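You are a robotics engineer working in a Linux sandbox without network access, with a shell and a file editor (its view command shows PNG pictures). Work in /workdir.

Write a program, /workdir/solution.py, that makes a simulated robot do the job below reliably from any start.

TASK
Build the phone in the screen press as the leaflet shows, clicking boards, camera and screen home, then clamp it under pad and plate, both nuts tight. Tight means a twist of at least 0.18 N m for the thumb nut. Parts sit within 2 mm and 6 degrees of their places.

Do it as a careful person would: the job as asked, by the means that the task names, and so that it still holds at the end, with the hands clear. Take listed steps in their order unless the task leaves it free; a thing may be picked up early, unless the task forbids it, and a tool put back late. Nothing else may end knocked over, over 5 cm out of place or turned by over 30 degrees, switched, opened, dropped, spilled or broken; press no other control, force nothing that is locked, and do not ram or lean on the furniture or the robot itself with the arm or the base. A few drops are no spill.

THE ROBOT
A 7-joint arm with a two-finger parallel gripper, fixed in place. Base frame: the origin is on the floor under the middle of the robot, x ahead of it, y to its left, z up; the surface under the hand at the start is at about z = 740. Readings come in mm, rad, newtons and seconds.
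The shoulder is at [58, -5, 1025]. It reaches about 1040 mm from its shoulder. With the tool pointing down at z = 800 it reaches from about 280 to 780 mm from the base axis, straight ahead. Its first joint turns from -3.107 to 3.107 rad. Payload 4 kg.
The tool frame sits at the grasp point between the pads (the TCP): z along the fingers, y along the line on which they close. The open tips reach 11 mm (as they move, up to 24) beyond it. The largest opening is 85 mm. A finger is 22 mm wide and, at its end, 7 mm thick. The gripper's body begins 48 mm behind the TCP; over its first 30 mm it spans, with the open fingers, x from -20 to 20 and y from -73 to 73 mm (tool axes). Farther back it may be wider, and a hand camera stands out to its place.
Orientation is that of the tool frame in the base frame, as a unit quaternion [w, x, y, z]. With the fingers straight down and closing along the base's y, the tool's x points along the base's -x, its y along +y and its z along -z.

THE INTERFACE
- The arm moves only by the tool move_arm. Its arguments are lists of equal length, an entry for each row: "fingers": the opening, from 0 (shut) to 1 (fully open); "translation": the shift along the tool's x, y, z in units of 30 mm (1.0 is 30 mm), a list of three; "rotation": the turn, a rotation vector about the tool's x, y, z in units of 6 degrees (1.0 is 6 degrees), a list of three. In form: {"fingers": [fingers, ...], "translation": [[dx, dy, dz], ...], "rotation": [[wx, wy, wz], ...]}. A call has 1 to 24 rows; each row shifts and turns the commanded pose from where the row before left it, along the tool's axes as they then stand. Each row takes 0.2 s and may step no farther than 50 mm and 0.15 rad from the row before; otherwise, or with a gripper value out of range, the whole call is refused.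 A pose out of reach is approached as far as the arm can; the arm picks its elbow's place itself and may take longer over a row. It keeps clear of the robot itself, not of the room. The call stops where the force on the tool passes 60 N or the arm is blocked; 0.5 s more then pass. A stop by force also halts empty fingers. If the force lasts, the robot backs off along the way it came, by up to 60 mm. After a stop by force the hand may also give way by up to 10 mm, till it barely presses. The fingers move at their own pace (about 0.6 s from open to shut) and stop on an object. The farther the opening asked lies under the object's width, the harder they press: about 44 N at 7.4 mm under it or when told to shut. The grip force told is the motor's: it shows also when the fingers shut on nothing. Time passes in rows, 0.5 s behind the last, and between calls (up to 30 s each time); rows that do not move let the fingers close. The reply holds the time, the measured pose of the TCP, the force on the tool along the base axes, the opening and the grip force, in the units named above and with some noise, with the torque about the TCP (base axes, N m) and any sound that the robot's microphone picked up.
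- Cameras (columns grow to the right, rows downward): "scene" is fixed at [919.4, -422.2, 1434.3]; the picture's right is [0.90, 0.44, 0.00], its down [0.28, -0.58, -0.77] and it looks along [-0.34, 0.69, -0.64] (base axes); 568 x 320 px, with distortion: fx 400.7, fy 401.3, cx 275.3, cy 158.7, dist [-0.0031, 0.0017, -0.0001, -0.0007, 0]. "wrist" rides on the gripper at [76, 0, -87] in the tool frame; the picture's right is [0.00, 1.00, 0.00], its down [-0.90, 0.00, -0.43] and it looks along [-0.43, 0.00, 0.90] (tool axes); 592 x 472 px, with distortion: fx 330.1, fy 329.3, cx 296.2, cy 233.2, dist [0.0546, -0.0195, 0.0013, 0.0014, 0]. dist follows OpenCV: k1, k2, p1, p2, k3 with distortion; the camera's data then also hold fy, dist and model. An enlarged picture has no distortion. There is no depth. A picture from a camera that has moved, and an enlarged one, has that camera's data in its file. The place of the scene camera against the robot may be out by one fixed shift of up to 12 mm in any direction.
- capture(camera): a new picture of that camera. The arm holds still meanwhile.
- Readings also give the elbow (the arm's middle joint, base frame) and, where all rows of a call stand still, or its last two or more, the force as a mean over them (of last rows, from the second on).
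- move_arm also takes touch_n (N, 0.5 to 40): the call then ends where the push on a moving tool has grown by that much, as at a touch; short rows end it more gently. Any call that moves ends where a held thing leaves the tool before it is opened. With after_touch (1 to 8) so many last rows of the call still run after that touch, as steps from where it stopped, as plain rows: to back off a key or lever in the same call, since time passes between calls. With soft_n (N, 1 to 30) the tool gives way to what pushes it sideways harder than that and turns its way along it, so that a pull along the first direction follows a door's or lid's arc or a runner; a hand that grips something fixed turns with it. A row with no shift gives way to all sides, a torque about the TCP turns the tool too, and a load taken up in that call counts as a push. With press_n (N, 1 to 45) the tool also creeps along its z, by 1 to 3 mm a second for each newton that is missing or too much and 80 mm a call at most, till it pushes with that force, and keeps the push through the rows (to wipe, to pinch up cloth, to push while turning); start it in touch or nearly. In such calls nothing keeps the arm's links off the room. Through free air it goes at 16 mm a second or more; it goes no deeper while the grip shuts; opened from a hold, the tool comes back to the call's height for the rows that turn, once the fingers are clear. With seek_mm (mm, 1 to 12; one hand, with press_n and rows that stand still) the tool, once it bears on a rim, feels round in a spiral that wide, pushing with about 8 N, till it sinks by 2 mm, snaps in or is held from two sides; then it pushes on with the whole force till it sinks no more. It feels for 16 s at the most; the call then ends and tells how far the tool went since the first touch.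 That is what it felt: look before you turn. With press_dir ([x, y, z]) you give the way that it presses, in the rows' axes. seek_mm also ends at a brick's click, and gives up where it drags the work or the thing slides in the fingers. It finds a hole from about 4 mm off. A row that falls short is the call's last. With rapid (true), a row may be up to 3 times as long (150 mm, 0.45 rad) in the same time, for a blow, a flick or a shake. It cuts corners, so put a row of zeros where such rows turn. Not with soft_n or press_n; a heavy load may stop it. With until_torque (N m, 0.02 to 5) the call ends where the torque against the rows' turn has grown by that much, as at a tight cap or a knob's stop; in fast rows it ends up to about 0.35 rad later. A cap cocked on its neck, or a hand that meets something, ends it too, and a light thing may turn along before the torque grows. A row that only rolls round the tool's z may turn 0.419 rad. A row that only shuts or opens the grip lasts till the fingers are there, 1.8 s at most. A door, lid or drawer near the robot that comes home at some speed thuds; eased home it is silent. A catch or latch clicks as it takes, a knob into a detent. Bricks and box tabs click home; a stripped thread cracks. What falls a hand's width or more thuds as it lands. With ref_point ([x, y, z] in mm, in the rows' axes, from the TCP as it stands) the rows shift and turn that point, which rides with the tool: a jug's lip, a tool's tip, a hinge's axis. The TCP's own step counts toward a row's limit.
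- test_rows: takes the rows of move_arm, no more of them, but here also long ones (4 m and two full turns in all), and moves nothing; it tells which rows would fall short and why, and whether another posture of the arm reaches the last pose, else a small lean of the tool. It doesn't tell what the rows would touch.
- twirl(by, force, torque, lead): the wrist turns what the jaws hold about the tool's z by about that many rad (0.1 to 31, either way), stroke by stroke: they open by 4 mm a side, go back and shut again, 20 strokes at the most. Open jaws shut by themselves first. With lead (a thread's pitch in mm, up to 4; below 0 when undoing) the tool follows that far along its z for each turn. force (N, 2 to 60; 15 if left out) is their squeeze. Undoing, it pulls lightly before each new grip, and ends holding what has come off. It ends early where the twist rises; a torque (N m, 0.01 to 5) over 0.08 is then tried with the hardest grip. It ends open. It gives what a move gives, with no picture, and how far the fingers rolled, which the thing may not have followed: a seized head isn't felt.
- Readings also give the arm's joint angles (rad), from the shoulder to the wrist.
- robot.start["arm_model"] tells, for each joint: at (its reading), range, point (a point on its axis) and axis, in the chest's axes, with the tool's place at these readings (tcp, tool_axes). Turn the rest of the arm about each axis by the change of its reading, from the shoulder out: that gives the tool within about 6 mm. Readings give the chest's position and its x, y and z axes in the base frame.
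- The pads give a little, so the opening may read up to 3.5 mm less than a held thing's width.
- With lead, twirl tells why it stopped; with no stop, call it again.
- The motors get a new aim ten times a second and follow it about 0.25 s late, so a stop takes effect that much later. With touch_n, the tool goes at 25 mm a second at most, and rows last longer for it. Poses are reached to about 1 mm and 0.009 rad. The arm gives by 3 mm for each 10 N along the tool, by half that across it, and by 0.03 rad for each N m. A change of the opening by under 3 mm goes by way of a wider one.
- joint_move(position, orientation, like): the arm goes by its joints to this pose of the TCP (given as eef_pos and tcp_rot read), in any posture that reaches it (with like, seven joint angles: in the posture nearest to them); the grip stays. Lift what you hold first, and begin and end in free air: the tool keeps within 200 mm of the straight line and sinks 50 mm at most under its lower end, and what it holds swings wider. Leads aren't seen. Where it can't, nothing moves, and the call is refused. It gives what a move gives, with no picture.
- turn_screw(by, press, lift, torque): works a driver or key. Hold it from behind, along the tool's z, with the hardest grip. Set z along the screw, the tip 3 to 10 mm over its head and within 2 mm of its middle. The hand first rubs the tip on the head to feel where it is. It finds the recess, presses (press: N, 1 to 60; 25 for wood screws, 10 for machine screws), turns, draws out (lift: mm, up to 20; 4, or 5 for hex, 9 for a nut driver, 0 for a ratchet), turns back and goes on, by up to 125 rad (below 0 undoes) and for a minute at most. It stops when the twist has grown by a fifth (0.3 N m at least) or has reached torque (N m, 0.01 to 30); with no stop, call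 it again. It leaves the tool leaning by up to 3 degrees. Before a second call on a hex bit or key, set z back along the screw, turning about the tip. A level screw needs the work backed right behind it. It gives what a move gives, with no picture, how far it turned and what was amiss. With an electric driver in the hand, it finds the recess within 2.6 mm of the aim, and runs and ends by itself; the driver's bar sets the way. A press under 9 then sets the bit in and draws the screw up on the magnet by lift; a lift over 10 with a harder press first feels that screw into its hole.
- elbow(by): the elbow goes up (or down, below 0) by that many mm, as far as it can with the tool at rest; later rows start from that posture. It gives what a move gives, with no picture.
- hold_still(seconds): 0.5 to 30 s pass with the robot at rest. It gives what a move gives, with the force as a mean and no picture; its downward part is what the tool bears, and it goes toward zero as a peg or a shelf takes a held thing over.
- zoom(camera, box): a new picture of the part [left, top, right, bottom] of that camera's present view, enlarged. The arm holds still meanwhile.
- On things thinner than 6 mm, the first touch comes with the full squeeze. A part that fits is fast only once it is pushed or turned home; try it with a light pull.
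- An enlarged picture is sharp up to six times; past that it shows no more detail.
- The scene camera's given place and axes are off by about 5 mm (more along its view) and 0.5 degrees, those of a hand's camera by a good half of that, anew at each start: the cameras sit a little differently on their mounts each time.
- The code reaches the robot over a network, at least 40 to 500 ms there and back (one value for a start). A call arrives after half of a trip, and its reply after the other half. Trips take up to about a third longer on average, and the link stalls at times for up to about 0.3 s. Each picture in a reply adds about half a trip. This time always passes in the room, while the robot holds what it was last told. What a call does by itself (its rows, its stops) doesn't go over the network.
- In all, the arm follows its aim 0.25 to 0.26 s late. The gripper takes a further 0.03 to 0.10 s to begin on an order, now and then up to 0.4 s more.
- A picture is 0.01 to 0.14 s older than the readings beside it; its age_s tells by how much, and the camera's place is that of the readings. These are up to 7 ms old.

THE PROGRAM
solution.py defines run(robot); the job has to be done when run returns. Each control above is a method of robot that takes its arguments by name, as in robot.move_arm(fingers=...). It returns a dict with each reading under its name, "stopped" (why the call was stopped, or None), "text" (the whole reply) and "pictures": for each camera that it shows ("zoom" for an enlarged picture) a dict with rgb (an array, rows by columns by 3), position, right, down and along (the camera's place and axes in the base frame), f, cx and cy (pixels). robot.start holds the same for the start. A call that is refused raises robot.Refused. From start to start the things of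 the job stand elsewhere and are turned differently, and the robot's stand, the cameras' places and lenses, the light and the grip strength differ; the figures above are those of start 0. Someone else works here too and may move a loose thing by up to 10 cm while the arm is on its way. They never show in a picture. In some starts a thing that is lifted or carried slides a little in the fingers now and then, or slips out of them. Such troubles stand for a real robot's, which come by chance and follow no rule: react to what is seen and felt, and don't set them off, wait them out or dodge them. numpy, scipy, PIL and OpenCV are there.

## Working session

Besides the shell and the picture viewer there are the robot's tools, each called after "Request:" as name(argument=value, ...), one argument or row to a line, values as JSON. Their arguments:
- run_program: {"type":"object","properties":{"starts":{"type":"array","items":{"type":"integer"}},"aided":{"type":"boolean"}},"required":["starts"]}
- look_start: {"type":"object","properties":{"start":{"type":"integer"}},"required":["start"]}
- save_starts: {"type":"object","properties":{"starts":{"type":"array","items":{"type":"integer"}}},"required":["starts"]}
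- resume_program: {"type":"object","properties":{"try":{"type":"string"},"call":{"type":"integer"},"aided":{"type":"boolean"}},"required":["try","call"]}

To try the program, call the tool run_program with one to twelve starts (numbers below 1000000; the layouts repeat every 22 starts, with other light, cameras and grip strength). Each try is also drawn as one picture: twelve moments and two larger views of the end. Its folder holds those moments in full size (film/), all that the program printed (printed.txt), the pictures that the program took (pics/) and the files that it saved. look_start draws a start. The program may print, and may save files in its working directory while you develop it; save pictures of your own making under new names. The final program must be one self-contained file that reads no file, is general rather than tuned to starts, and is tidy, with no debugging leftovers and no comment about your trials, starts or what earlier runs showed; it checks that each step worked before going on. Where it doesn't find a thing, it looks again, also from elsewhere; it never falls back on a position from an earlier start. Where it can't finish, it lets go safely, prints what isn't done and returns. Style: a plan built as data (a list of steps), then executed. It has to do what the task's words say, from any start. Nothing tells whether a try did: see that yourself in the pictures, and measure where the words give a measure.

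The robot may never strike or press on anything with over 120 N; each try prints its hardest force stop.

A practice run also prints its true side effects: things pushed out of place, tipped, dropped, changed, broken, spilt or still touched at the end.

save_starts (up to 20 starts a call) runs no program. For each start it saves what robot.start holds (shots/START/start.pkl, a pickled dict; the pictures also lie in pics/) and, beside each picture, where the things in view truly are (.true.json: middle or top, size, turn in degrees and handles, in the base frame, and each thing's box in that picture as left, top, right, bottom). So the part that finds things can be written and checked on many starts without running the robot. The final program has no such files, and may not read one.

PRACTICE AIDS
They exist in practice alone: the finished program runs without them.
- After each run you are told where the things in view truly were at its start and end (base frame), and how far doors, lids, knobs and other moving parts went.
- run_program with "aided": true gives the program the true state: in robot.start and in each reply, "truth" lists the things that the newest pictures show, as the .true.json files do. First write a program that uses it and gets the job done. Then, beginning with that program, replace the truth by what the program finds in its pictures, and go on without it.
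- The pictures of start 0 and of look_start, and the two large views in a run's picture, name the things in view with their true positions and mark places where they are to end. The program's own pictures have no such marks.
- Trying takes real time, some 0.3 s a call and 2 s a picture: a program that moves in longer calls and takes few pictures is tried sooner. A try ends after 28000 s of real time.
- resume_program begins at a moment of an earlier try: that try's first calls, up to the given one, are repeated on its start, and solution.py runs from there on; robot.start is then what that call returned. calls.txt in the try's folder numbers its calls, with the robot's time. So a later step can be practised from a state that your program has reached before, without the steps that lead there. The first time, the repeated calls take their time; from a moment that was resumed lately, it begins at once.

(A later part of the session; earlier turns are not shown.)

```bash
cd /workdir && cat src/00*.py 2>/dev/null; cat src/30_models.py
```

```text
# -------------------------------------------------------------------- models

BRIGHT, DARK = 1, -1


@dataclass
class Face:
    """A flat, convex patch of a thing, as seen from above."""
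    outline: np.ndarray
    z: float
    colour: str = None
    contrast: int = 0
    near_z: float = None
    edges: bool = True


def rectangle(xs, ys, z, colour=None, contrast=0, chamfer=0.0, **options):
    """near_z is the height of the edge that shows on the sides facing the camera (nan: none)."""
    (x0, x1), (y0, y1) = (span if isinstance(span, tuple) else (-span, span) for span in (xs, ys))
    c = chamfer
    outline = [(x0 + c, y0), (x1 - c, y0), (x1, y0 + c), (x1, y1 - c),
               (x1 - c, y1), (x0 + c, y1), (x0, y1 - c), (x0, y0 + c)]
    return Face(np.array(outline if c else outline[::2], float), z, colour, contrast, **options)


def disc(x, y, radius, z, colour=None, contrast=0, **options):
    count = int(np.clip(4 * round(radius), 4, 28))
    angles = 2 * np.pi * (np.arange(count) + 0.5) / count
    ring = radius / math.cos(math.pi / count) * np.c_[np.cos(angles), np.sin(angles)]
    return Face(ring + (x, y), z, colour, contrast, **options)


def depth_inside(outline, points):
    sides = np.roll(outline, -1, axis=0) - outline
    inward = unit(np.c_[-sides[:, 1], sides[:, 0]])
    return ((points[:, None, :2] - outline) * inward).sum(axis=2).min(axis=1)


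class Model:
    """The size of a thing, with sample points on its edges and colours."""

    def __init__(self, size, faces, symmetric=False, stands_on=None):
        self.size = np.array(size, float)
        self.faces = faces
        self.symmetric = symmetric
        self.radius = math.hypot(*size[:2]) / 2
        self.edges = self.sample_edges()
        self.colours = self.sample_colours(stands_on)

    def sample_edges(self):
        rows = []
        pitch = max(2.0, self.radius / 14)
        for face in self.faces:
            breadth = np.ptp(face.outline, axis=0).min()
            near_z = face.z if face.near_z is None else face.near_z
            for start, end in zip(face.outline, np.roll(face.outline, -1, axis=0)):
                length = np.linalg.norm(end - start)
                tangent = (end - start) / length
                slanted_corner = len(face.outline) == 8 and 0.1 < abs(tangent[0]) < 0.9 and breadth > 20
                if not face.edges or slanted_corner or length < 1.2 < np.ptp(face.outline, axis=0).max() / 4:
                    continue
                count = max(1, round(length / pitch))
                for u in (np.arange(count) + 0.5) / count:
                    rows.append((*(start + u * (end - start)), face.z, *tangent, 0, tangent[1], -tangent[0], 0,
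                                 length / count, face.contrast, breadth, near_z))
        rows = np.array(rows)
        return dict(point=rows[:, 0:3], tangent=rows[:, 3:6], normal=rows[:, 6:9], length=rows[:, 9],
                    contrast=rows[:, 10], breadth=rows[:, 11], near_z=rows[:, 12])

    def edges_seen_from(self, eye, window):
        """The edges that show from there and are coarse enough for a search window that wide."""
        edges = dict(self.edges)
        sight = unit(eye - edges["point"])
        facing = (sight * edges["normal"]).sum(axis=1) > 0.03
        edges["point"] = np.c_[edges["point"][:, :2], np.where(facing, edges["near_z"], edges["point"][:, 2])]
        use = (~np.isnan(edges["point"][:, 2]) & (sight[:, 2] > 0.25)
               & ((edges["breadth"] > 1.2 * window) | (edges["length"] > 2 * edges["breadth"])))
        return {key: value[use] for key, value in edges.items()}

    def sample_colours(self, stands_on):
        """Groups of (colour, whether it is wanted there, points); the last group lies just outside."""
        half = self.size[:2] / 2
        step = max(0.7, self.radius / 60)
        grid = corners(spaced(-half[0], half[0], step), spaced(-half[1], half[1], step), [0])
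        names = np.full(len(grid), "", object)
        inset = min(1.2, self.radius / 14)
        for face in self.faces:
            depth = depth_inside(face.outline, grid)
            names[depth > -inset] = ""
            names[depth > inset] = face.colour or ""
            grid[depth > inset, 2] = face.z
        dice = np.random.default_rng(0)
        groups = [(name, True, dice.permutation(grid[names == name])[:24]) for name in sorted(set(names) - {""})]
        around = half + 3 + self.radius / 30
        ring = corners(spaced(-around[0], around[0], around[0] / 3), spaced(-around[1], around[1], around[1] / 2.5),
                       [self.size[2] / 2])
        ring = ring[np.isclose(abs(ring[:, :2]), around).any(axis=1)]
        body = self.faces[0].colour
        if stands_on:
            return groups + [(stands_on, True, ring)]
        return groups + ([(body, False, ring)] if body else [])

    def top(self, pose):
        """The box that stands for the thing in a relief."""
        if tilt_of(pose) < 30:
            return pose @ shift(z=self.size[2]), self.size[:2] / 2
        frame = shift(*self.middle(pose)) @ turn(Z, heading_of(pose[:3, 2]))
        points = carry(inverse(frame) @ pose, self.hull())
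        return frame @ shift(z=points[:, 2].max()), abs(points[:, :2]).max(axis=0)

    def middle(self, pose):
        return carry(pose, (0, 0, self.size[2] / 2))

    def hull(self, step=10.0):
        x, y, z = self.size
        return box_skin(((-x / 2, x / 2), (-y / 2, y / 2), (0, z)), step)


def circle(radius, z, count):
    angles = np.linspace(0, 2 * np.pi, count, endpoint=False)
    return np.c_[radius * np.cos(angles), radius * np.sin(angles), np.full(count, z)]


class Nut(Model):
    """A knurled head on a collar; it may lie any way up."""

    DRUMS = ((13.2, 6.0, 16.0), (8.0, 0.0, 6.0))
    RIMS = ((13.0, 15.8, 36), (13.0, 6.2, 36), (7.9, 0.1, 24), (3.3, 16.0, 16), (3.3, 0.0, 16))

    def __init__(self):
        super().__init__((26.4, 26.4, 16), [disc(0, 0, 13, 16, "gold")], symmetric=True)

    def drums(self):
        return [np.vstack([circle(radius, z, 20) for z in ends]) for radius, *ends in self.DRUMS]

    def hull(self, step=None):
        return np.vstack(self.drums())

    def edges_seen_from(self, eye, window):
        points = np.vstack([circle(*rim) for rim in self.RIMS])
        tangents = unit(np.cross(Z, points))
        for radius, low, high in self.DRUMS:
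            for side in (1, -1):
                flank = side * radius * unit(np.cross(Z, eye))
                points = np.vstack([points, flank + np.outer(spaced(low + 1.5, high - 1.5, 2), Z)])
        tangents = np.vstack([tangents, np.tile(Z, (len(points) - len(tangents), 1))])
        sight = unit(eye - points)
        path = points[:, None] + np.arange(1.0, 30)[:, None] * sight[:, None]
        hidden = np.any([(np.hypot(path[..., 0], path[..., 1]) < radius - 0.3) & (path[..., 2] > low)
                         & (path[..., 2] < high) for radius, low, high in self.DRUMS], axis=(0, 2))
        normals = np.cross(tangents, sight)
        use = ~hidden & (np.linalg.norm(normals, axis=1) > 0.45)
        return dict(point=points[use], tangent=tangents[use], normal=unit(normals[use]),
                    length=np.full(use.sum(), 1.5), contrast=np.zeros(use.sum()))


NONE = math.nan
BOARD_THICKNESS = 6.0
PRESS_TOP = 20.0
BRACKET_TOP = 24.0
STUD_X, STUD_TOP = 82.0, 54.0
FLOOR, RIB_TOP, RIM_TOP = 2.0, 4.3, 5.3
PART_HEIGHT = 5.0
LEAFLET = (420.0, 306.0)

BRACKETS = [(tuple(sorted((sx * xs[0], sx * xs[1]))), tuple(sorted((sy * ys[0], sy * ys[1]))))
            for sx in (1, -1) for sy in (1, -1) for xs, ys in (((43.8, 69.8), (30.1, 35.8)), ((64.1, 69.8), (9.8, 35.8)))]

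# The blocks that the job board has for its parts: middle, half size and height.
BLOCKS = {
    "screen": ((-205, 2), (60, 26), 5),
    "plate": ((0, -90), (93, 22), 7),
    "main board": ((-160, -90), (15.5, 17.5), 7),
    "battery": ((-245, -90), (28, 25.5), 7),
    "charging board": ((140, -95), (7.7, 9), 7),
    "camera": ((190, -95), (6, 5), 7),
    "card reader": ((240, -95), (6.4, 5), 7),
    "speaker": ((165, -40), (7.7, 6), 7),
    "motor": ((215, -40), (7.7, 4.2), 7),
}


def rib(xs, ys):
    return rectangle(xs, ys, RIB_TOP, None, DARK, near_z=FLOOR)


MODELS = {
    "board": Model((620, 280, BOARD_THICKNESS), [
        rectangle(310, 140, BOARD_THICKNESS, "blue", chamfer=12, near_z=NONE),
    ], symmetric=True),
    "press": Model((196, 96, PRESS_TOP), [
        rectangle(97.7, 47.7, PRESS_TOP - 1.5, "black", DARK, near_z=NONE),
        *[rectangle(xs, ys, BRACKET_TOP - 0.4, "lime", BRIGHT) for xs, ys in BRACKETS],
    ], symmetric=True, stands_on="blue"),
    "housing": Model((128, 60, RIM_TOP), [
        rectangle(64, 30, RIM_TOP, None, chamfer=6),
        rectangle(60, 28, FLOOR, "pale", edges=False),
        rectangle((-56.25, -43.25), (17.0, 25.2), FLOOR, "peach"),
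        rectangle((-56.25, -43.25), (-5.45, 9.15), FLOOR, "lilac"),
        rectangle((-56.25, -43.25), (-24.95, -13.95), FLOOR, None, DARK),
        rectangle((45.9, 56.9), (15.7, 25.1), FLOOR, "pink"),
        rectangle((30.05, 53.75), (-21.2, 4.8), FLOOR, "mint"),
        rib((-39.6, -38.8), 27), rib((22.7, 23.5), 27), rib((41.8, 42.6), (13.5, 27)),
        rib((-59, -40.5), (13.55, 14.35)), rib((-59, -40.5), (-10.6, -9.8)), rib((24.5, 59), (12.05, 12.85)),
    ]),
    "main board": Model((35, 39, PART_HEIGHT), [
        rectangle(17.5, 19.5, 2.8, "green", near_z=NONE),
        rectangle((-17, -12), (8, 18.5), 5, "pale", BRIGHT),
        rectangle((-7.0, -1.1), (8.9, 14.9), 3.8, "black", DARK, near_z=2.8),
        rectangle((3, 16.5), (5, 18.5), 5, "black", DARK, near_z=2.8),
        rectangle((-16.3, 2.7), (-18.2, -1.2), 5, "pale", BRIGHT),
        rectangle((6.1, 16.3), (-18.2, -7.2), 5, "pale", BRIGHT),
    ]),
    "card reader": Model((16.8, 13.8, PART_HEIGHT), [
        rectangle(8.3, 6.8, 4.9, "pale", BRIGHT),
        *[rectangle((x - 1, x + 1), 3.9, 5, "straw", DARK) for x in (-4.5, 0, 4.5)],
    ], symmetric=True),
    "camera": Model((16.2, 13.8, PART_HEIGHT), [
        rectangle(8.1, 6.9, 4.2, "red"),
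        disc(0, 0, 5.6, 5, "black", DARK, near_z=4.2),
        disc(0, 0, 2.55, 5),
    ], symmetric=True),
    "charging board": Model((19.3, 22, PART_HEIGHT), [
        rectangle(9.65, 11, 2.8, "navy"),
        rectangle((-9.5, -1.8), 4.3, 4.6, "pale", BRIGHT, chamfer=1.2, near_z=NONE),
        rectangle((5.4, 8.7), 9.5, 5, "black", DARK, near_z=2.8),
    ]),
    "motor": Model((19.3, 12.3, PART_HEIGHT), [
        rectangle(9.6, 6.1, 4.9, "orange"),
        rectangle(4.9, 5.05, 5, "orange"),
    ], symmetric=True),
    "speaker": Model((19.3, 16.2, PART_HEIGHT), [
        rectangle(9.65, 8.1, 4.9, "black", DARK, near_z=NONE),
        rectangle(6.8, 5.4, 5, None, edges=False),
        *[disc(2.06 * i, 2.38 * j, 0.65, 5, None, BRIGHT) for i in range(-3, 4) for j in range(-2, 3)],
    ], symmetric=True),
    "battery": Model((60, 55, PART_HEIGHT), [
        rectangle(30, 27.5, 5, "black", near_z=NONE),
        rectangle((-25, 16), (-20, 20), 5, None, edges=False),
        rectangle((21.3, 30), 27.5, 5, "yellow", BRIGHT),
        rectangle((24, 28.8), 8.25, 5, None, DARK),
    ]),
    "screen": Model((128, 60, 4.8), [
        rectangle(64, 30, 4.4, "black", DARK, chamfer=6, near_z=NONE),
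        disc(51.5, 20.5, 2.7, 4.6, "navy", BRIGHT),
        rectangle((56.6, 58.8), 8, 4.6, None, BRIGHT),
        Face(np.array([(61, -10.5), (43.5, -28), (61, -28)]), 4.6, "red", BRIGHT),
    ]),
    "pad": Model((118, 52, 8), [rectangle(59, 26, 8, "yellow")], symmetric=True),
    "plate": Model((190, 48, 8), [
        rectangle(95, 24, 8, "pale"),
        disc(-STUD_X, 0, 4.1, 8, None, DARK), disc(STUD_X, 0, 4.1, 8, None, DARK),
    ], symmetric=True),
    "nut": Nut(),
}
```

```bash
cd /workdir && cat src/40_vision.py
```

```text
# -------------------------------------------------------------------- vision

# Hue with its tolerance (degrees), then the ranges of saturation and value.
COLOURS = {
    "blue": (203, 14, (0.4, 9), (0.15, 9)),
    "navy": (226, 14, (0.25, 9), (0.15, 9)),
    "lilac": (225, 25, (0.13, 0.6), (0.3, 9)),
    "green": (140, 32, (0.3, 9), (0.1, 9)),
    "mint": (135, 45, (0.09, 0.5), (0.3, 9)),
    "lime": (78, 14, (0.45, 9), (0.25, 9)),
    "yellow": (51, 11, (0.45, 9), (0.3, 9)),
    "straw": (45, 18, (0.15, 9), (0.3, 9)),
    "gold": (43, 13, (0.27, 9), (0.15, 9)),
    "brass": (95, 68, (0.2, 9), (0.07, 9)),
    "orange": (29, 11, (0.4, 9), (0.3, 9)),
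    "peach": (32, 18, (0.22, 0.75), (0.3, 9)),
    "red": (0, 18, (0.35, 9), (0.2, 9)),
    "pink": (0, 25, (0.15, 0.6), (0.3, 9)),
    "black": (0, 180, (-9, 9), (-9, 0.3)),
    "pale": (0, 180, (-9, 0.27), (0.33, 9)),
}


def ramp(values, low, high, softness):
    return np.clip(0.5 + np.minimum(values - low, high - values) / softness, 0, 1)


def likeness(hsv, colour):
    hue, spread, saturations, values = COLOURS[colour]
    return (ramp(abs(wrap(hsv[..., 0] - hue)), -99, spread + (spread == 180) * 99, 10)
            * ramp(hsv[..., 1], *saturations, 0.12) * ramp(hsv[..., 2], *values, 0.16))


class View:
    """A picture with its camera, and with the parts of it that are hidden."""

    def __init__(self, picture, mount=np.eye(4), gains=np.ones(3)):
        self.raw = picture["rgb"]
        self.focal = np.array([picture["f"], picture.get("fy", picture["f"])])
        self.centre = np.array([picture["cx"], picture["cy"]])
        self.distortion = np.array(picture.get("dist", np.zeros(5)), float)
        self.told = shift(*picture["position"])
        axes = np.array([picture["right"], picture["down"], picture["along"]]).T
        self.told[:3, :3] = Rotation.from_matrix(axes).as_matrix()
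        self.open = np.ones(self.raw.shape[:2], np.float32)
        self.open[[0, -1]] = self.open[:, [0, -1]] = 0
        self.correct(mount, gains)

    def correct(self, mount, gains):
        """Allow for the way the camera sits on its mount and for its colour cast."""
        self.pose = self.told @ mount
        self.rgb = (self.raw * gains / 255).astype(np.float32)
        self.hsv = cv2.cvtColor(self.rgb, cv2.COLOR_RGB2HSV)
        self.maps = {}

    @property
    def eye(self):
        return self.pose[:3, 3]

    def project(self, points):
        local = (points - self.eye) @ self.pose[:3, :3]
        x, y = (local[..., k] / np.maximum(local[..., 2], 1.0) for k in (0, 1))
        k1, k2, p1, p2, _ = self.distortion
        r2 = np.minimum(x * x + y * y, 2.0)
        radial = 1 + r2 * (k1 + r2 * k2)
        bent = np.stack([x * radial + 2 * p1 * x * y + p2 * (r2 + 2 * x * x),
                         y * radial + 2 * p2 * x * y + p1 * (r2 + 2 * y * y)], axis=-1)
        return bent * self.focal + self.centre

    def rays(self, pixels):
        bent = ((np.asarray(pixels, float) - self.centre) / self.focal).reshape(-1, 1, 2)
        straight = cv2.undistortPoints(bent, np.eye(3), self.distortion).reshape(-1, 2)
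        return unit(np.c_[straight, np.ones(len(straight))] @ self.pose[:3, :3].T)

    def pixel_size(self, point):
        return float((point - self.eye) @ self.pose[:3, 2] / self.focal[0])

    def read(self, image, points):
        pixels = self.project(points).astype(np.float32)
        values = cv2.remap(image, pixels.reshape(len(pixels), -1, 2), None, cv2.INTER_LINEAR)
        return values.reshape(pixels.shape[:-1] + image.shape[2:])

    def colour(self, name):
        if name not in self.maps:
            self.maps[name] = likeness(self.hsv, name).astype(np.float32)
        return self.maps[name]

    def hide(self, pose, box, margin=0.8):
        """Blank out a box that stands between the camera and the work."""
        points = carry(pose, corners(*((low - margin, high + margin) for low, high in box)))
        outline = cv2.convexHull(np.clip(self.project(points), -9e3, 9e3).round().astype(np.int32))
        cv2.fillConvexPoly(self.open, outline, 0.0)

    def without(self, things):
        """The same picture with those things blanked out."""
        other = copy.copy(self)
        other.open = self.open.copy()
        for thing in things:
            x, y, z = thing.model.size
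            other.hide(thing.pose, ((-x / 2, x / 2), (-y / 2, y / 2), (z / 2, z)), 0.3)
        return other


def crossing(origins, rays):
    """The point nearest to all of the rays."""
    across = [np.eye(3) - np.outer(ray, ray) for ray in rays]
    return np.linalg.lstsq(sum(across), sum(a @ o for a, o in zip(across, origins)), rcond=None)[0]


def blend(agreements):
    return np.exp(np.mean([np.log(0.12 + 0.88 * value) for value in agreements], axis=0))


def colour_match(model, pose, view):
    """How well the picture has the model's colours where they belong."""
    if isinstance(model, Nut):
        return float(view.read(view.colour("brass"), carry(pose, circle(8, 11, 16))).mean())
    agreements = []
    for name, wanted, points in model.colours:
        points = carry(pose, points)
        shown = view.read(view.open, points) > 0.9
        if shown.sum() > 2:
            share = view.read(view.colour(name), points)[shown].mean()
            agreements.append(share if wanted else 1 - share)
    return float(blend(agreements)) if agreements else 0.5


def scan(model, views, frame, reach, count, finest=1.0):
    """Level poses within `reach` of the frame whose colours suit the model, best first, with scores."""
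    cell = max(finest, model.radius / 24)
    border = math.ceil(1.15 * (model.radius + 6) / cell) + 1
    nx, ny = np.ceil(np.broadcast_to(reach, 2) / cell).astype(int)
    xs, ys = np.meshgrid(*(np.arange(-n - border, n + border + 1) * cell for n in (nx, ny)))
    ground = carry(frame, np.dstack([xs, ys, np.full(xs.shape, model.size[2])]))
    period = 180 if model.symmetric else 360
    yaws = np.arange(0, 1 if isinstance(model, Nut) else period, np.clip(round(90 * cell / model.radius), 5, 15))
    scores, weights = np.zeros((len(yaws), 2 * ny + 1, 2 * nx + 1), np.float32), 0.02
    for view in views:
        shown = view.read(view.open, ground)
        layers = [view.read(view.colour(name), ground) for name, _, _ in model.colours]
        layers = [cv2.blur(layer if wanted else 1 - layer, (2, 2), anchor=(0, 0)) * shown + 0.2 * (1 - shown)
                  for layer, (_, wanted, _) in zip(layers, model.colours)]
        weight = (cv2.blur(shown, (border, border)) * unit(view.eye - ground)[..., 2])[border:-border, border:-border] ** 4
        weights = weights + weight
        for score, yaw in zip(scores, yaws):
            agreements = []
            for layer, (_, _, points) in zip(layers, model.colours):
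                cells = np.floor(carry(turn(Z, yaw), points)[:, :2] / cell).astype(int) + border
                agreements.append(sum(layer[j:j + 2 * ny + 1, i:i + 2 * nx + 1] for i, j in cells) / len(cells))
            parallax = np.ones((2 * int(5 / cell) + 1,) * 2) if len(views) > 1 else np.ones((1, 1))
            score += weight * cv2.blur(cv2.dilate(blend(agreements), parallax), parallax.shape)
    scores /= weights
    found = []
    apart = math.ceil(max(model.size[:2].min() / 2, 12 * (len(views) > 1)) / cell)
    for _ in range(count):
        k, j, i = np.unravel_index(scores.argmax(), scores.shape)
        found.append((float(scores[k, j, i]), frame @ level_pose(((i - nx) * cell, (j - ny) * cell, 0), yaws[k])))
        alike = abs(wrap(yaws - yaws[k], period)) < (50 if len(views) == 1 else 360)
        scores[alike, max(j - apart, 0):j + apart + 1, max(i - apart, 0):i + apart + 1] = 0
    return found


def trace_edges(model, pose, view, window):
    """Find the model's edges in the picture, within `window` mm of where they are expected."""
    edges = model.edges_seen_from(carry(inverse(pose), view.eye), window)
    if not len(edges["point"]):
        return None
    points = carry(pose, edges["point"])
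    tangents, normals = (edges[key] @ pose[:3, :3].T for key in ("tangent", "normal"))
    step = max(window / 9, 0.5 * view.pixel_size(place_of(pose)))
    across = np.arange(-math.ceil(window / step) - 2, math.ceil(window / step) + 3) * step
    along = edges["length"][:, None] * np.array([-0.3, 0, 0.3])
    grid = (points[:, None, None] + along[:, :, None, None] * tangents[:, None, None]
            + across[:, None] * normals[:, None, None])
    shown = view.read(view.open, grid)[:, :, 2:-2].min(axis=(1, 2)) > 0.9
    profile = view.read(view.rgb, grid).mean(axis=1) ** 0.7
    slope = profile[:, 2:] - profile[:, :-2]
    strength = np.linalg.norm(slope, axis=2)
    strength[slope.sum(axis=2) * edges["contrast"][:, None] > 0] *= 0.15
    inner = across[1:-1]
    peaks = (strength[:, 1:-1] >= strength[:, :-2]) & (strength[:, 1:-1] >= strength[:, 2:])
    liking = np.sqrt(strength[:, 1:-1]) * np.exp(-0.5 * (inner[1:-1] / (0.75 * max(window, step))) ** 2) * peaks
    best, row = liking.argmax(axis=1) + 1, np.arange(len(points))
    low, peak, high = (strength[row, best + k] for k in (-1, 0, 1))
    offset = inner[best] + step * np.clip(0.5 * (low - high) / np.minimum(low - 2 * peak + high, -1e-6), -0.5, 0.5)
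    planes = unit(np.cross(points + offset[:, None] * normals - view.eye, tangents))
    traced = dict(point=points, plane=planes, miss=((points - view.eye) * planes).sum(axis=1),
                  weight=np.clip((peak * (liking.max(axis=1) > 0) - 0.012) / 0.05, 0, 1))
    return {key: value[shown] for key, value in traced.items()} if shown.any() else None


def motion_rows(traced, pivot):
    return np.c_[traced["plane"], np.cross(traced["point"] - pivot, traced["plane"])]


def robust_step(rows, misses, weights, scale, stiffness, pull):
    """A least-squares step that gives little weight to outliers."""
    step = np.zeros(rows.shape[1])
    for _ in range(4):
        trust = weights / (1 + ((misses + rows @ step) / scale) ** 2) ** 2 / scale ** 2
        normal = (rows * trust[:, None]).T @ rows + np.diag(stiffness)
        step = -np.linalg.solve(normal, rows.T @ (trust * misses) + stiffness * pull)
    return step


def fit(model, start, views, window=3.0, z_slack=5.0, tilt_slack=8.0):
    """Move the model until its edges lie on those in the pictures; gives pose and quality."""
    stiffness = 4 / np.array([5, 5, z_slack, math.radians(tilt_slack), math.radians(tilt_slack), 0.2]) ** 2
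    finest = max(0.55, 1.6 * min(view.pixel_size(place_of(start)) for view in views))
    pose = start
    for size in np.r_[window, np.geomspace(max(window, finest), finest, 6), finest]:
        traces = [traced for view in views if (traced := trace_edges(model, pose, view, size))]
        if not traces:
            return start, 0.0
        traced = {key: np.concatenate([one[key] for one in traces]) for key in traces[0]}
        pull = difference(start, pose)
        pose = nudged(pose, robust_step(motion_rows(traced, place_of(pose)), traced["miss"], traced["weight"],
                                        size * 0.55, stiffness, pull))
    traces = [traced for view in views if (traced := trace_edges(model, pose, view, 1.8 * finest))]
    hits = np.concatenate([[0.0]] + [t["weight"] * np.exp(-(t["miss"] / (0.6 * finest)) ** 2) for t in traces])
    sharpness = hits.sum() / max(len(hits), 0.2 * len(model.edges["point"]) * len(views))
    return pose, float(sharpness * math.sqrt(max(colour_match(model, pose, view) for view in views)))


def calibrate(model, pose, views):
    """Find how the camera really sits on its mount, from views of a level thing of known height."""
    mount = inverse(views[0].told) @ views[0].pose
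    stiffness = 1 / np.array([99, 99, 1e-3, 1e-5, 1e-5, 9, 9, 9, 9, 0.1, 0.1, 0.1]) ** 2
    for size in (6, 5, 4, 3, 2, 1.5, 1.2, 1, 1, 1):
        rows, traces = [], []
        for view in views:
            if traced := trace_edges(model, pose, view, size):
                of_camera = motion_rows(traced, view.eye).reshape(-1, 3) @ view.pose[:3, :3]
                rows.append(np.c_[motion_rows(traced, place_of(pose)), -of_camera.reshape(-1, 6)])
                traces.append(traced)
        step = robust_step(np.vstack(rows), *(np.concatenate([t[key] for t in traces]) for key in ("miss", "weight")),
                           size * 0.5, stiffness, np.zeros(12))
        pose, mount = nudged(pose, step[:6]), mount @ shift(*step[6:9]) @ spin(step[9:])
        for view in views:
            view.pose = view.told @ mount
    return pose, mount


def locate(model, views, guess, reach):
    """The best pose of a thing within `reach` of the guess, with its quality."""
    if isinstance(model, Nut):
        return locate_nut(model, views, guess, reach)
    starts = [guess]
    sightings = [scan(model, [view], level_pose(place_of(guess), yaw_of(guess)), reach, 2) for view in views]
    for choice in itertools.product(*sightings):
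        yaws = [yaw_of(pose) for _, pose in choice]
        if all(abs(wrap(yaw - yaws[0], 180 if model.symmetric else 360)) < 25 for yaw in yaws):
            tops = [carry(pose, Z * model.size[2]) for _, pose in choice]
            top = crossing([view.eye for view in views], [unit(top - view.eye) for top, view in zip(tops, views)])
            if len(views) > 1 and abs(top[2] - tops[0][2]) < 45:
                starts.append(level_pose(top - Z * model.size[2], yaws[0]))
    starts += [found[0][1] for found in sightings]
    window = float(np.clip(model.radius / 7, 2.0, 5.0))
    results = [fit(model, start, views, window, 20, 20) for start in starts]
    pose, quality = max(results, key=lambda result: result[1])
    return max([(pose, quality), fit(model, pose, views, window / 2, 20, 20)], key=lambda result: result[1])


def shadow(nut, pose, view, scale):
    """The outline that a nut would have in the picture, made smaller by `scale`."""
    mask = np.zeros(view.open[::scale, ::scale].shape, np.uint8)
    for drum in nut.drums():
        pixels = np.clip(view.project(carry(pose, drum)) / scale, -999, 999)
        cv2.fillConvexPoly(mask, cv2.convexHull((pixels * 8).astype(np.int32)), 1, shift=3)
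    return mask.astype(np.float32)


def locate_nut(nut, views, guess, reach):
    """Try the nut's outline every way up on the brass in the pictures, then fit its edges."""
    scale, blobs = 4, []
    for view in views:
        brass = cv2.blur(view.colour("brass") * view.open, (scale, scale))[::scale, ::scale] > 0.5
        count, labels, stats, middles = cv2.connectedComponentsWithStats(
            cv2.morphologyEx(brass.astype(np.uint8), cv2.MORPH_OPEN, np.ones((3, 3))))
        pixel = scale * view.pixel_size(nut.middle(guess))
        away = np.linalg.norm(middles - view.project(nut.middle(guess)) / scale, axis=1) * pixel
        fitting = [k for k in range(1, count) if stats[k, 4] * pixel ** 2 > 150 and away[k] < reach + 12]
        if not fitting:
            return guess, 0.0
        blobs.append((labels == min(fitting, key=away.__getitem__)).astype(np.float32))

    def middle_of(masks):
        moments = [cv2.moments(mask) for mask in masks]
        pixels = [scale * np.array([m["m10"], m["m01"]]) / max(m["m00"], 1) for m in moments]
        return crossing([view.eye for view in views], [view.rays(pixel)[0] for view, pixel in zip(views, pixels)])

    def overlap(pose):
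        shares = []
        for view, blob in zip(views, blobs):
            mask = shadow(nut, pose, view, scale) * view.open[::scale, ::scale]
            shares.append((mask * blob).sum() / np.maximum(mask, blob).sum())
        return max(float(np.mean(shares)), 0.01)

    def placed(tilt, heading):
        pose = shift(*middle) @ turn(Z, heading) @ turn(Y, tilt) @ shift(z=-10)
        return shift(*(middle - middle_of([shadow(nut, pose, view, scale) for view in views]))) @ pose

    middle = middle_of(blobs)
    leaning = [placed(tilt, heading) for tilt in (25, 50, 70, 90, 125) for heading in range(0, 360, 15)]
    starts = [placed(0, 0), placed(180, 0)] + sorted(leaning, key=overlap)[-5:]
    results = [fit(nut, fit(nut, start, views, 2.5, 5, 25)[0], views, 1.2, 5, 25) for start in starts]
    pose, quality = max(((pose, quality * overlap(pose)) for pose, quality in results), key=lambda result: result[1])
    return level_pose(place_of(pose), heading_of(pose[:3, 2])) @ turn(Y, tilt_of(pose)), quality / overlap(pose) ** 0.5


def white_balance(views):
    """Gains that make the bench's greys grey."""
    pixels = np.vstack([view.raw[::4, ::4].reshape(-1, 3) for view in views]).astype(float)
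    low, high = pixels.min(axis=1), pixels.max(axis=1)
    greys = pixels[(low > 60) & (high < 245) & (low > 0.62 * high)]
    return 1 / np.median(greys / greys.mean(axis=1, keepdims=True), axis=0) if len(greys) > 200 else np.ones(3)


def textured_points(first, second):
    """Points of print that both pictures show."""
    sift, features = cv2.SIFT_create(contrastThreshold=0.025), []
    for view in (first, second):
        grey = (np.clip(view.rgb.mean(axis=2), 0, 1) * 255).astype(np.uint8)
        keys, descriptors = sift.detectAndCompute(grey, (view.open > 0.9).astype(np.uint8))
        if len(keys) < 2:
            return np.zeros((0, 3))
        features.append((view.rays([key.pt for key in keys]), descriptors))
    points = []
    for best, next_best in cv2.BFMatcher().knnMatch(features[0][1], features[1][1], k=2):
        rays = features[0][0][best.queryIdx], features[1][0][best.trainIdx]
        point = crossing([first.eye, second.eye], rays)
        if best.distance < 0.8 * next_best.distance and np.linalg.norm(np.cross(point - first.eye, rays[0])) < 2:
            points.append(point)
    return np.reshape(points, (-1, 3))


def leaning_sheet(points, table):
    """The leaflet as a box of the relief, wide enough for wherever its edges may be, or None."""
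    dice, members = np.random.default_rng(0), np.zeros(0)
    for _ in range(300 if len(points) > 15 else 0):
        a, b, c = dice.choice(points, 3, replace=False)
        normal = unit(np.cross(b - a, c - a))
        near = points[abs((points - a) @ normal) < 5]
        if 0.15 < abs(normal[2]) < 0.8 and len(near) > len(members):
            members = near
    if len(members) < 15:
        return None
    normal = np.linalg.svd(members - members.mean(axis=0))[2][2]
    normal *= np.sign(normal[2])
    frame = level_pose(members.mean(axis=0), heading_of(normal) + 90) @ spin(X * math.acos(normal[2]))
    left, right = np.percentile(carry(inverse(frame), members)[:, 0], (1, 99))
    width, length = LEAFLET
    foot = (table - frame[2, 3]) / frame[2, 1]
    half_width = max(width - (right - left) / 2, width / 2)
    return frame @ shift((left + right) / 2, foot + length / 2, 4), (half_width, length / 2 + 8)
```

```bash
cd /workdir && cat src/50_bench.py src/60_finder.py
```

```text
# --------------------------------------------------------------------- bench

NOMINAL_TABLE = 740.0
PRESS_ON_BOARD = shift(0, 40, BOARD_THICKNESS)
EASY_REACH = 720.0


@dataclass(eq=False)
class Thing:
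    """`grounded`: it lies level on something whose height is known. `fitted`: it is in its place."""
    name: str
    model: Model
    pose: np.ndarray = None
    grounded: bool = False
    fitted: bool = False
    doubted: bool = False

    @property
    def middle(self):
        return self.model.middle(self.pose)


def top_box(frame, xs, ys, z):
    return frame @ shift(np.mean(xs), np.mean(ys), z), (np.ptp(xs) / 2, np.ptp(ys) / 2)


class Bench:
    """Where everything was last seen."""

    def __init__(self, names):
        self.things = {name: Thing(name, MODELS[name.rstrip(" 12")]) for name in ("press", *names)}
        self.press = self.things["press"]
        self.press.fitted = True
        self.board = self.leaflet = None

    def known(self, *without):
        return [thing for thing in self.things.values() if thing.pose is not None and thing not in without]

    def relief(self, *without):
        boxes = [MODELS["board"].top(self.board), self.leaflet]
        boxes += [(self.board @ shift(x, y, BOARD_THICKNESS + height), half) for (x, y), half, height in BLOCKS.values()]
        if self.press not in without:
            boxes += [top_box(self.press.pose, xs, ys, BRACKET_TOP) for xs, ys in BRACKETS]
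            boxes += [(self.press.pose @ shift(side * STUD_X, 0, STUD_TOP), (4, 4)) for side in (1, -1)]
        return Relief(self.board[2, 3], boxes + [thing.model.top(thing.pose) for thing in self.known(*without)])

    def higher(self, thing, pose):
        """The things that would hide parts of it, if it lay there."""
        return [other for other in self.known(thing) if other.middle[2] > thing.model.middle(pose)[2] + 1]

    def lying_on(self, thing):
        top = Relief(-math.inf, [thing.model.top(thing.pose)])
        return [other for other in self.known(thing)
                if -4.5 < top.clearance(carry(other.pose, other.model.hull(4)), -0.5) < 8]

    def free_spots(self, thing):
        """Level poses on the board with room for the thing, the roomy and handy ones first."""
        cell = 4.0
        xs, ys = (np.arange(-half, half + 1, cell) for half in MODELS["board"].size[:2] / 2)
        grid = carry(self.board, corners(xs, ys, [BOARD_THICKNESS]))
        taken = abs(self.relief(thing).heights(grid, cell / 2) - grid[:, 2]) > 0.5
        spots = []
        for yaw, border, penalty in [(yaw, *room) for yaw in (0, 90) for room in ((38, 0), (24, 60), (13, 220), (4, 500))]:
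            size = (thing.model.size[:2] + 2 * border)[::-1 if yaw == 0 else 1]
            blocked = cv2.dilate(taken.reshape(len(xs), -1).astype(np.uint8),
                                 np.ones(tuple(np.ceil(size[::-1] / cell).astype(int) | 1), np.uint8),
                                 borderType=cv2.BORDER_CONSTANT, borderValue=1)
            for point in grid[blocked.ravel() == 0]:
                far = max(np.linalg.norm(flat(point)) - EASY_REACH, 0)
                spots.append((penalty + np.linalg.norm(point - thing.middle) + 6 * far, yaw, point))
        chosen = []
        for _, yaw, point in sorted(spots, key=lambda spot: spot[0]):
            if len(chosen) < 24 and all(yaw != other or np.linalg.norm(point - place) > 25 for other, place in chosen):
                chosen.append((yaw, point))
        return [level_pose(point, yaw_of(self.board) + yaw) for yaw, point in chosen]


class Eyes:
    """Aims the hand camera and takes its pictures."""

    def __init__(self, robot, arm, bench):
        self.robot, self.arm, self.bench = robot, arm, bench
        self.lens = View(robot.start["pictures"]["wrist"])
        self.camera = inverse(arm.pose) @ self.lens.told
        self.frame = np.array(self.lens.rgb.shape[1::-1])
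        self.mount = np.eye(4)
        self.gains = np.ones(3)

    def pixels(self, tool, points):
        self.lens.pose = tool @ self.camera @ self.mount
        return self.lens.project(np.asarray(points, float))

    def snap(self, points=None):
        """A picture, enlarged so that it just holds the points."""
        if points is None:
            picture = self.robot.capture(camera="wrist")["pictures"]["wrist"]
        else:
            pixels = np.clip(self.pixels(self.arm.pose, points), 0, self.frame)
            half = self.frame / 2 * np.clip((np.ptp(pixels, axis=0) / self.frame).max(), 1 / 5, 0.95)
            middle = np.clip((pixels.min(axis=0) + pixels.max(axis=0)) / 2, half, self.frame - half)
            box = np.r_[middle - half, middle + half].astype(int).tolist()
            picture = self.robot.zoom(camera="wrist", box=box)["pictures"]["zoom"]
        view = View(picture, self.mount, self.gains)
        for box in finger_boxes(self.arm.gap) + [PALM]:
            view.hide(self.arm.pose, box, 0.4)
        return view

    def tool_for(self, eye, yaw, lean):
        tool = pointing_down(yaw) @ turn(Y, lean)
        return shift(*(eye - carry(tool, place_of(self.camera)))) @ tool

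    def overview(self, eye, point):
        """A picture from high above all things, from as near to that place as the arm gets."""
        for pull in range(0, 330, 30):
            nearer = eye - pull * unit(flat(eye))
            sight = unit(point - nearer)
            lean = math.degrees(math.acos(self.camera[2, 2]) - math.acos(-sight[2]))
            tool = self.tool_for(nearer, heading_of(sight), lean)
            if self.arm.reaches(tool, 0):
                break
        self.arm.travel(tool, Relief(NOMINAL_TABLE + LEAFLET[1] - 30, []))
        return self.snap()

    def vantages(self, point, distance, prefer):
        """Two tool poses that show the point from its left and right, turned as nearly like `prefer` as may be."""
        relief = self.bench.relief()
        hand, margins = hand_points(self.arm.gap)
        options = [(angle_between(pointing_down(yaw) @ turn(Y, lean), prefer) + 2 * abs(lean) + 90 * (0.3 - ahead),
                    yaw, lean, ahead)
                   for yaw in yaw_of(prefer @ FLIP) + np.arange(0, 360, 15)
                   for lean in (0, 15, 30, 45, -15) for ahead in (0.3, 0.0, -0.2, 0.55)]
        for _, yaw, lean, ahead in sorted(options, key=lambda option: option[0] + 999 * (option[3] > 0.3)):
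            eyes = point + carry(pointing_down(yaw), distance * np.array([(ahead, 0.36, -1), (ahead, -0.36, -1)]))
            poses = [self.tool_for(eye, yaw, lean) for eye in eyes]
            sights = np.vstack([np.linspace(point + Z * 12, eye, 30)[6:] for eye in eyes])
            if (0.18 < self.pixels(poses[0], point)[1] / self.frame[1] < 0.56
                    and all(self.arm.reaches(pose, 10) for pose in poses)
                    and all(relief.clearance(carry(pose, hand), margins + 8) > 10 for pose in poses)
                    and relief.clearance(sights) > 0):
                return sorted(poses, key=lambda pose: np.linalg.norm(place_of(pose) - place_of(self.arm.aim)))
        raise Trouble("there is no place from which to look")

    def look(self, point, radius, aside=0.0):
        """Two enlarged pictures of a disc round the point; `aside` turns the camera from its usual heading."""
        if self.arm.opening < FULL_GAP:
            self.arm.open_clear(self.bench.relief())
        prefer = pointing_down(yaw_of(self.bench.board) - 90 + aside)
        views = []
        for pose in self.vantages(point, np.clip(2.3 * radius, 170, 360), prefer):
            self.arm.travel(pose, self.bench.relief())
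            views.append(self.snap(point + circle(radius, 0, 12)))
        return views


# ------------------------------------------------------------------- finding

# Where the camera stands and what it looks at, in the job board's frame. The last two show the leaflet.
SURVEY = [((-430, 0, 450), (-230, 0, 0)), ((-170, 0, 450), (30, 0, 0)), ((90, -20, 450), (290, 0, 0)),
          ((-80, 0, 450), (-280, 0, 0)), ((330, -40, 450), (130, 0, 0)),
          ((280, -110, 450), (-20, 240, 100)), ((170, -110, 450), (-20, 240, 100))]
SEARCH_AREA = (470, 270)
SURE = 0.3


def facing_away(pose):
    """The level pose of the press or board that has its y away from the robot."""
    return level_pose(place_of(pose), yaw_of(pose) + 180 * (pose[:3, 1] @ flat(place_of(pose)) < 0))


def fit_level(model, pose, views, window):
    return fit(model, pose, views, window, 0.01, 0.01)


class Finder:
    """Finds things and keeps the bench up to date."""

    def __init__(self, robot, arm, bench, eyes):
        self.robot, self.arm, self.bench, self.eyes = robot, arm, bench, eyes

    def press_sightings(self):
        """Where the press seems to be: in the scene picture, then in pictures from above."""
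        frames = [turn(Z, heading) @ shift(z=NOMINAL_TABLE) for heading in (20, 60, -20, -60, 100, -100)]
        from_above = (self.eyes.overview(*carry(frame, [(560, 130, 460), (560, -80, 0)])) for frame in frames)
        for view in itertools.chain([View(self.robot.capture(camera="scene")["pictures"]["scene"])], from_above):
            score, pose = scan(MODELS["press"], [view], shift(400, 0, NOMINAL_TABLE + BOARD_THICKNESS), 650, 1)[0]
            if score > 0.55:
                yield facing_away(pose)

    def survey(self):
        """Find press, job board and leaflet; gives pictures of the whole bench."""
        bench, eyes = self.bench, self.eyes
        self.arm.set_gap(FULL_GAP)
        for guess in self.press_sightings():
            views = [eyes.overview(*carry(guess @ inverse(PRESS_ON_BOARD), station)) for station in SURVEY]
            eyes.gains = white_balance(views)
            for view in views:
                view.correct(eyes.mount, eyes.gains)
            pose, quality = max((locate(MODELS["press"], [views[1], views[k]], guess, 45) for k in (4, 6)),
                                key=lambda result: result[1])
            note('press', desc(pose), 'q', quality, 'gains', eyes.gains)
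            if quality > SURE:
                break
        else:
            raise Trouble("the press is nowhere to be seen")
        bench.press.pose = facing_away(pose)
        bench.board = bench.press.pose @ inverse(PRESS_ON_BOARD)
        points = textured_points(*views[-2:])
        points = points[(points[:, 2] > pose[2, 3] + 25) & (np.linalg.norm(points - place_of(pose), axis=1) < 600)]
        anywhere_behind = bench.board @ shift(0, 160, 0) @ turn(X, 60) @ shift(y=LEAFLET[1] / 2), (330, LEAFLET[1] / 2)
        bench.leaflet = leaning_sheet(points, bench.board[2, 3]) or anywhere_behind
        note('leaflet', desc(inverse(bench.board) @ bench.leaflet[0]), bench.leaflet[1])
        return views[:-2]

    def feel_press(self):
        """The height of the press's top, by touch."""
        arm, press = self.arm, self.bench.press
        arm.set_gap(0)
        heights = []
        for x in (-25, 25):
            start = 18 if not heights else heights[0] - press.pose[2, 3] - PRESS_TOP + 6
            tool = press.pose @ shift(x, 0, PRESS_TOP + start + tip_depth(0)) @ pointing_down(-90)
            arm.travel(tool, self.bench.relief(), headroom=-10 if heights else 14)
            rest_force = arm.rest_force()
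            if not arm.touch_down(36):
                raise Trouble("the press is not where it was seen")
            arm.bear(3, rest_force)
            heights.append(arm.tip()[2])
            arm.back_off(6)
        arm.rise(50)
        note('touch', np.array(heights))
        return np.mean(heights) if np.ptp(heights) < 1.5 else min(heights)

    def get_bearings(self):
        """Survey the bench, calibrate the hand camera on the press and look at every thing."""
        bench, eyes, press = self.bench, self.eyes, self.bench.press
        survey = self.survey()
        views = [view for aside in (-90, 0, 90) for view in eyes.look(carry(press.pose, Z * PRESS_TOP), 100, aside)]
        press.pose[2, 3] = self.feel_press() - PRESS_TOP
        press.pose, eyes.mount = calibrate(press.model, fit_level(press.model, press.pose, views, 8)[0], views)
        quality = fit_level(press.model, press.pose, views, 1)[1]
        note('press', desc(press.pose), 'q', quality, 'mount', place_of(eyes.mount), np.degrees(rotation_vector(eyes.mount)))
        if quality < SURE:
            eyes.mount = np.eye(4)
            raise Trouble("the hand camera could not be calibrated")
        for view in survey:
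            view.correct(eyes.mount, eyes.gains)
        board = press.pose @ inverse(PRESS_ON_BOARD)
        starts = [(board, 4)] + [(pose, 14) for _, pose in scan(MODELS["board"], survey, board, 120, 2)]
        board, quality = max((fit_level(MODELS["board"], pose, survey, window) for pose, window in starts),
                             key=lambda result: result[1])
        bench.board = facing_away(board)
        note('board', desc(inverse(press.pose) @ bench.board), 'q', quality)
        for thing in bench.things.values():
            if thing is not press:
                self.try_guesses(thing, self.first_guesses(thing, survey))

    def first_guesses(self, thing, survey):
        """What looks like the thing in the survey; for one too small for that, its block on the job board."""
        board, guesses = self.bench.board, []
        if thing.model.radius > 16:
            guesses += [pose for _, pose in scan(thing.model, survey, board @ shift(z=8), SEARCH_AREA, 6, 2.0)]
        if thing.name in BLOCKS:
            (x, y), _, height = BLOCKS[thing.name]
            guesses.insert(min(len(guesses), 2), board @ shift(x, y, BOARD_THICKNESS + height))
        return guesses

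    def try_guesses(self, thing, guesses, reach=18):
        """Look closely at one guess after the other until the thing is seen."""
        for guess in guesses:
            under_leaflet = Relief(0, [self.bench.leaflet]).heights(place_of(guess)[None])[0] > guess[2, 3] + 15
            if not under_leaflet and not self.taken(thing, guess) and self.inspect(thing, guess, reach):
                return True
        return False

    def taken(self, thing, pose):
        """Whether another thing is known to be just there."""
        return any(np.linalg.norm(other.middle - thing.model.middle(pose)) < 14
                   for other in self.bench.known(thing) if other.model is thing.model)

    def inspect(self, thing, guess, reach, aside=0.0):
        """Look closely; if the thing is there, note how it lies."""
        model = thing.model
        try:
            views = self.eyes.look(model.middle(guess), model.radius + reach + 2, aside)
        except Trouble:
            return False
        results = [(*locate(model, views, guess, reach), views)]
        cover = [other for other in self.bench.higher(thing, results[0][0] if results[0][1] > SURE else guess)
                 if np.linalg.norm(other.middle - place_of(guess)) < model.radius + other.model.radius]
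        if cover:
            views = [view.without(cover) for view in views]
            results.append((*locate(model, views, guess, reach), views))
        pose, quality, views = max(results, key=lambda result: result[1])
        note('  look', thing.name, 'q', quality, against_truth(thing, pose))
        if quality < SURE or self.taken(thing, pose):
            return False
        thing.pose, thing.grounded = pose, False
        self.ground(thing, views, quality)
        return True

    def ground(self, thing, views, quality):
        """Set the pose level on what is under the thing, if the pictures agree."""
        level = level_pose(place_of(thing.pose), yaw_of(thing.pose))
        under = self.bench.relief(thing, *self.bench.higher(thing, thing.pose))
        heights = under.heights(carry(level, thing.model.hull(5) * 0.7))
        heights = np.unique(heights[abs(heights - level[2, 3]) < 6].round(2))
        if tilt_of(thing.pose) < 12 and 0 < len(heights) < 5:
            pose, level_quality = max((fit_level(thing.model, shift(z=z - level[2, 3]) @ level, views, 1.5) for z in heights),
                                      key=lambda result: result[1])
            note('       level q', level_quality, 'dz', pose[2, 3] - level[2, 3], 'tilt', tilt_of(thing.pose), against_truth(thing, pose))
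            if level_quality > 0.8 * quality:
                thing.pose, thing.grounded = pose, True

    def comb(self, thing, point):
        """Search the surroundings of a point."""
        model = thing.model
        try:
            views = self.eyes.look(point, 120 + model.radius)
        except Trouble:
            return False
        relief = self.bench.relief(thing)
        results = []
        for height in (8, BOARD_THICKNESS + PRESS_TOP + 4):
            frame = level_pose((*point[:2], self.bench.board[2, 3] + height), yaw_of(self.bench.board))
            for score, guess in scan(model, views, frame, 125, 8, 1.5):
                if abs(relief.heights(place_of(guess)[None], 8)[0] - guess[2, 3]) < 22:
                    pose, quality = (guess, 1.0) if isinstance(model, Nut) else locate(model, views, guess, 10)
                    results.append((quality * score, pose))
        note('  comb', thing.name, [(round(q, 2), place_of(p).round()) for q, p in sorted(results, key=lambda r: -r[0])[:4]])
        return self.try_guesses(thing, [pose for _, pose in sorted(results, key=lambda result: -result[0])[:4]])

    def find(self, thing):
        """Look where the thing was last seen, then round there, then all over the bench."""
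        board = self.bench.board
        places = [carry(board, (x, y, BOARD_THICKNESS)) for x in (-360, -180, 0, 180, 360) for y in (-110, 90)]
        if thing.pose is not None:
            last = thing.pose
            if self.inspect(thing, last, 8) or self.inspect(thing, last, 25, 70):
                return
            places = [place_of(last)] + sorted(places, key=lambda place: np.linalg.norm(place - place_of(last)))
        if not any(self.comb(thing, place) for place in places):
            raise Trouble(f"the {thing.name} is nowhere to be seen")

    def review(self):
        """Measure the press and the housing anew; gives pictures of them."""
        bench, press = self.bench, self.bench.press
        before, inside = press.pose, [thing for thing in bench.known(press) if thing.fitted]
        for aside in (0, 60, 0):
            views = self.eyes.look(carry(press.pose, Z * PRESS_TOP), 80, aside)
            pose, quality = fit_level(press.model, press.pose, [view.without(inside) for view in views], 4)
            note('  review press q', quality, difference(press.pose, pose) * (1, 1, 1, 57, 57, 57))
            if quality > 0.8 * SURE:
                break
            if aside:
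                self.find(press)
                press.pose = facing_away(shift(z=before[2, 3] - press.pose[2, 3]) @ press.pose)
        else:
            raise Trouble("the press cannot be made out")
        press.pose = pose
        for thing in inside:
            thing.pose = pose @ inverse(before) @ thing.pose
        return views
```

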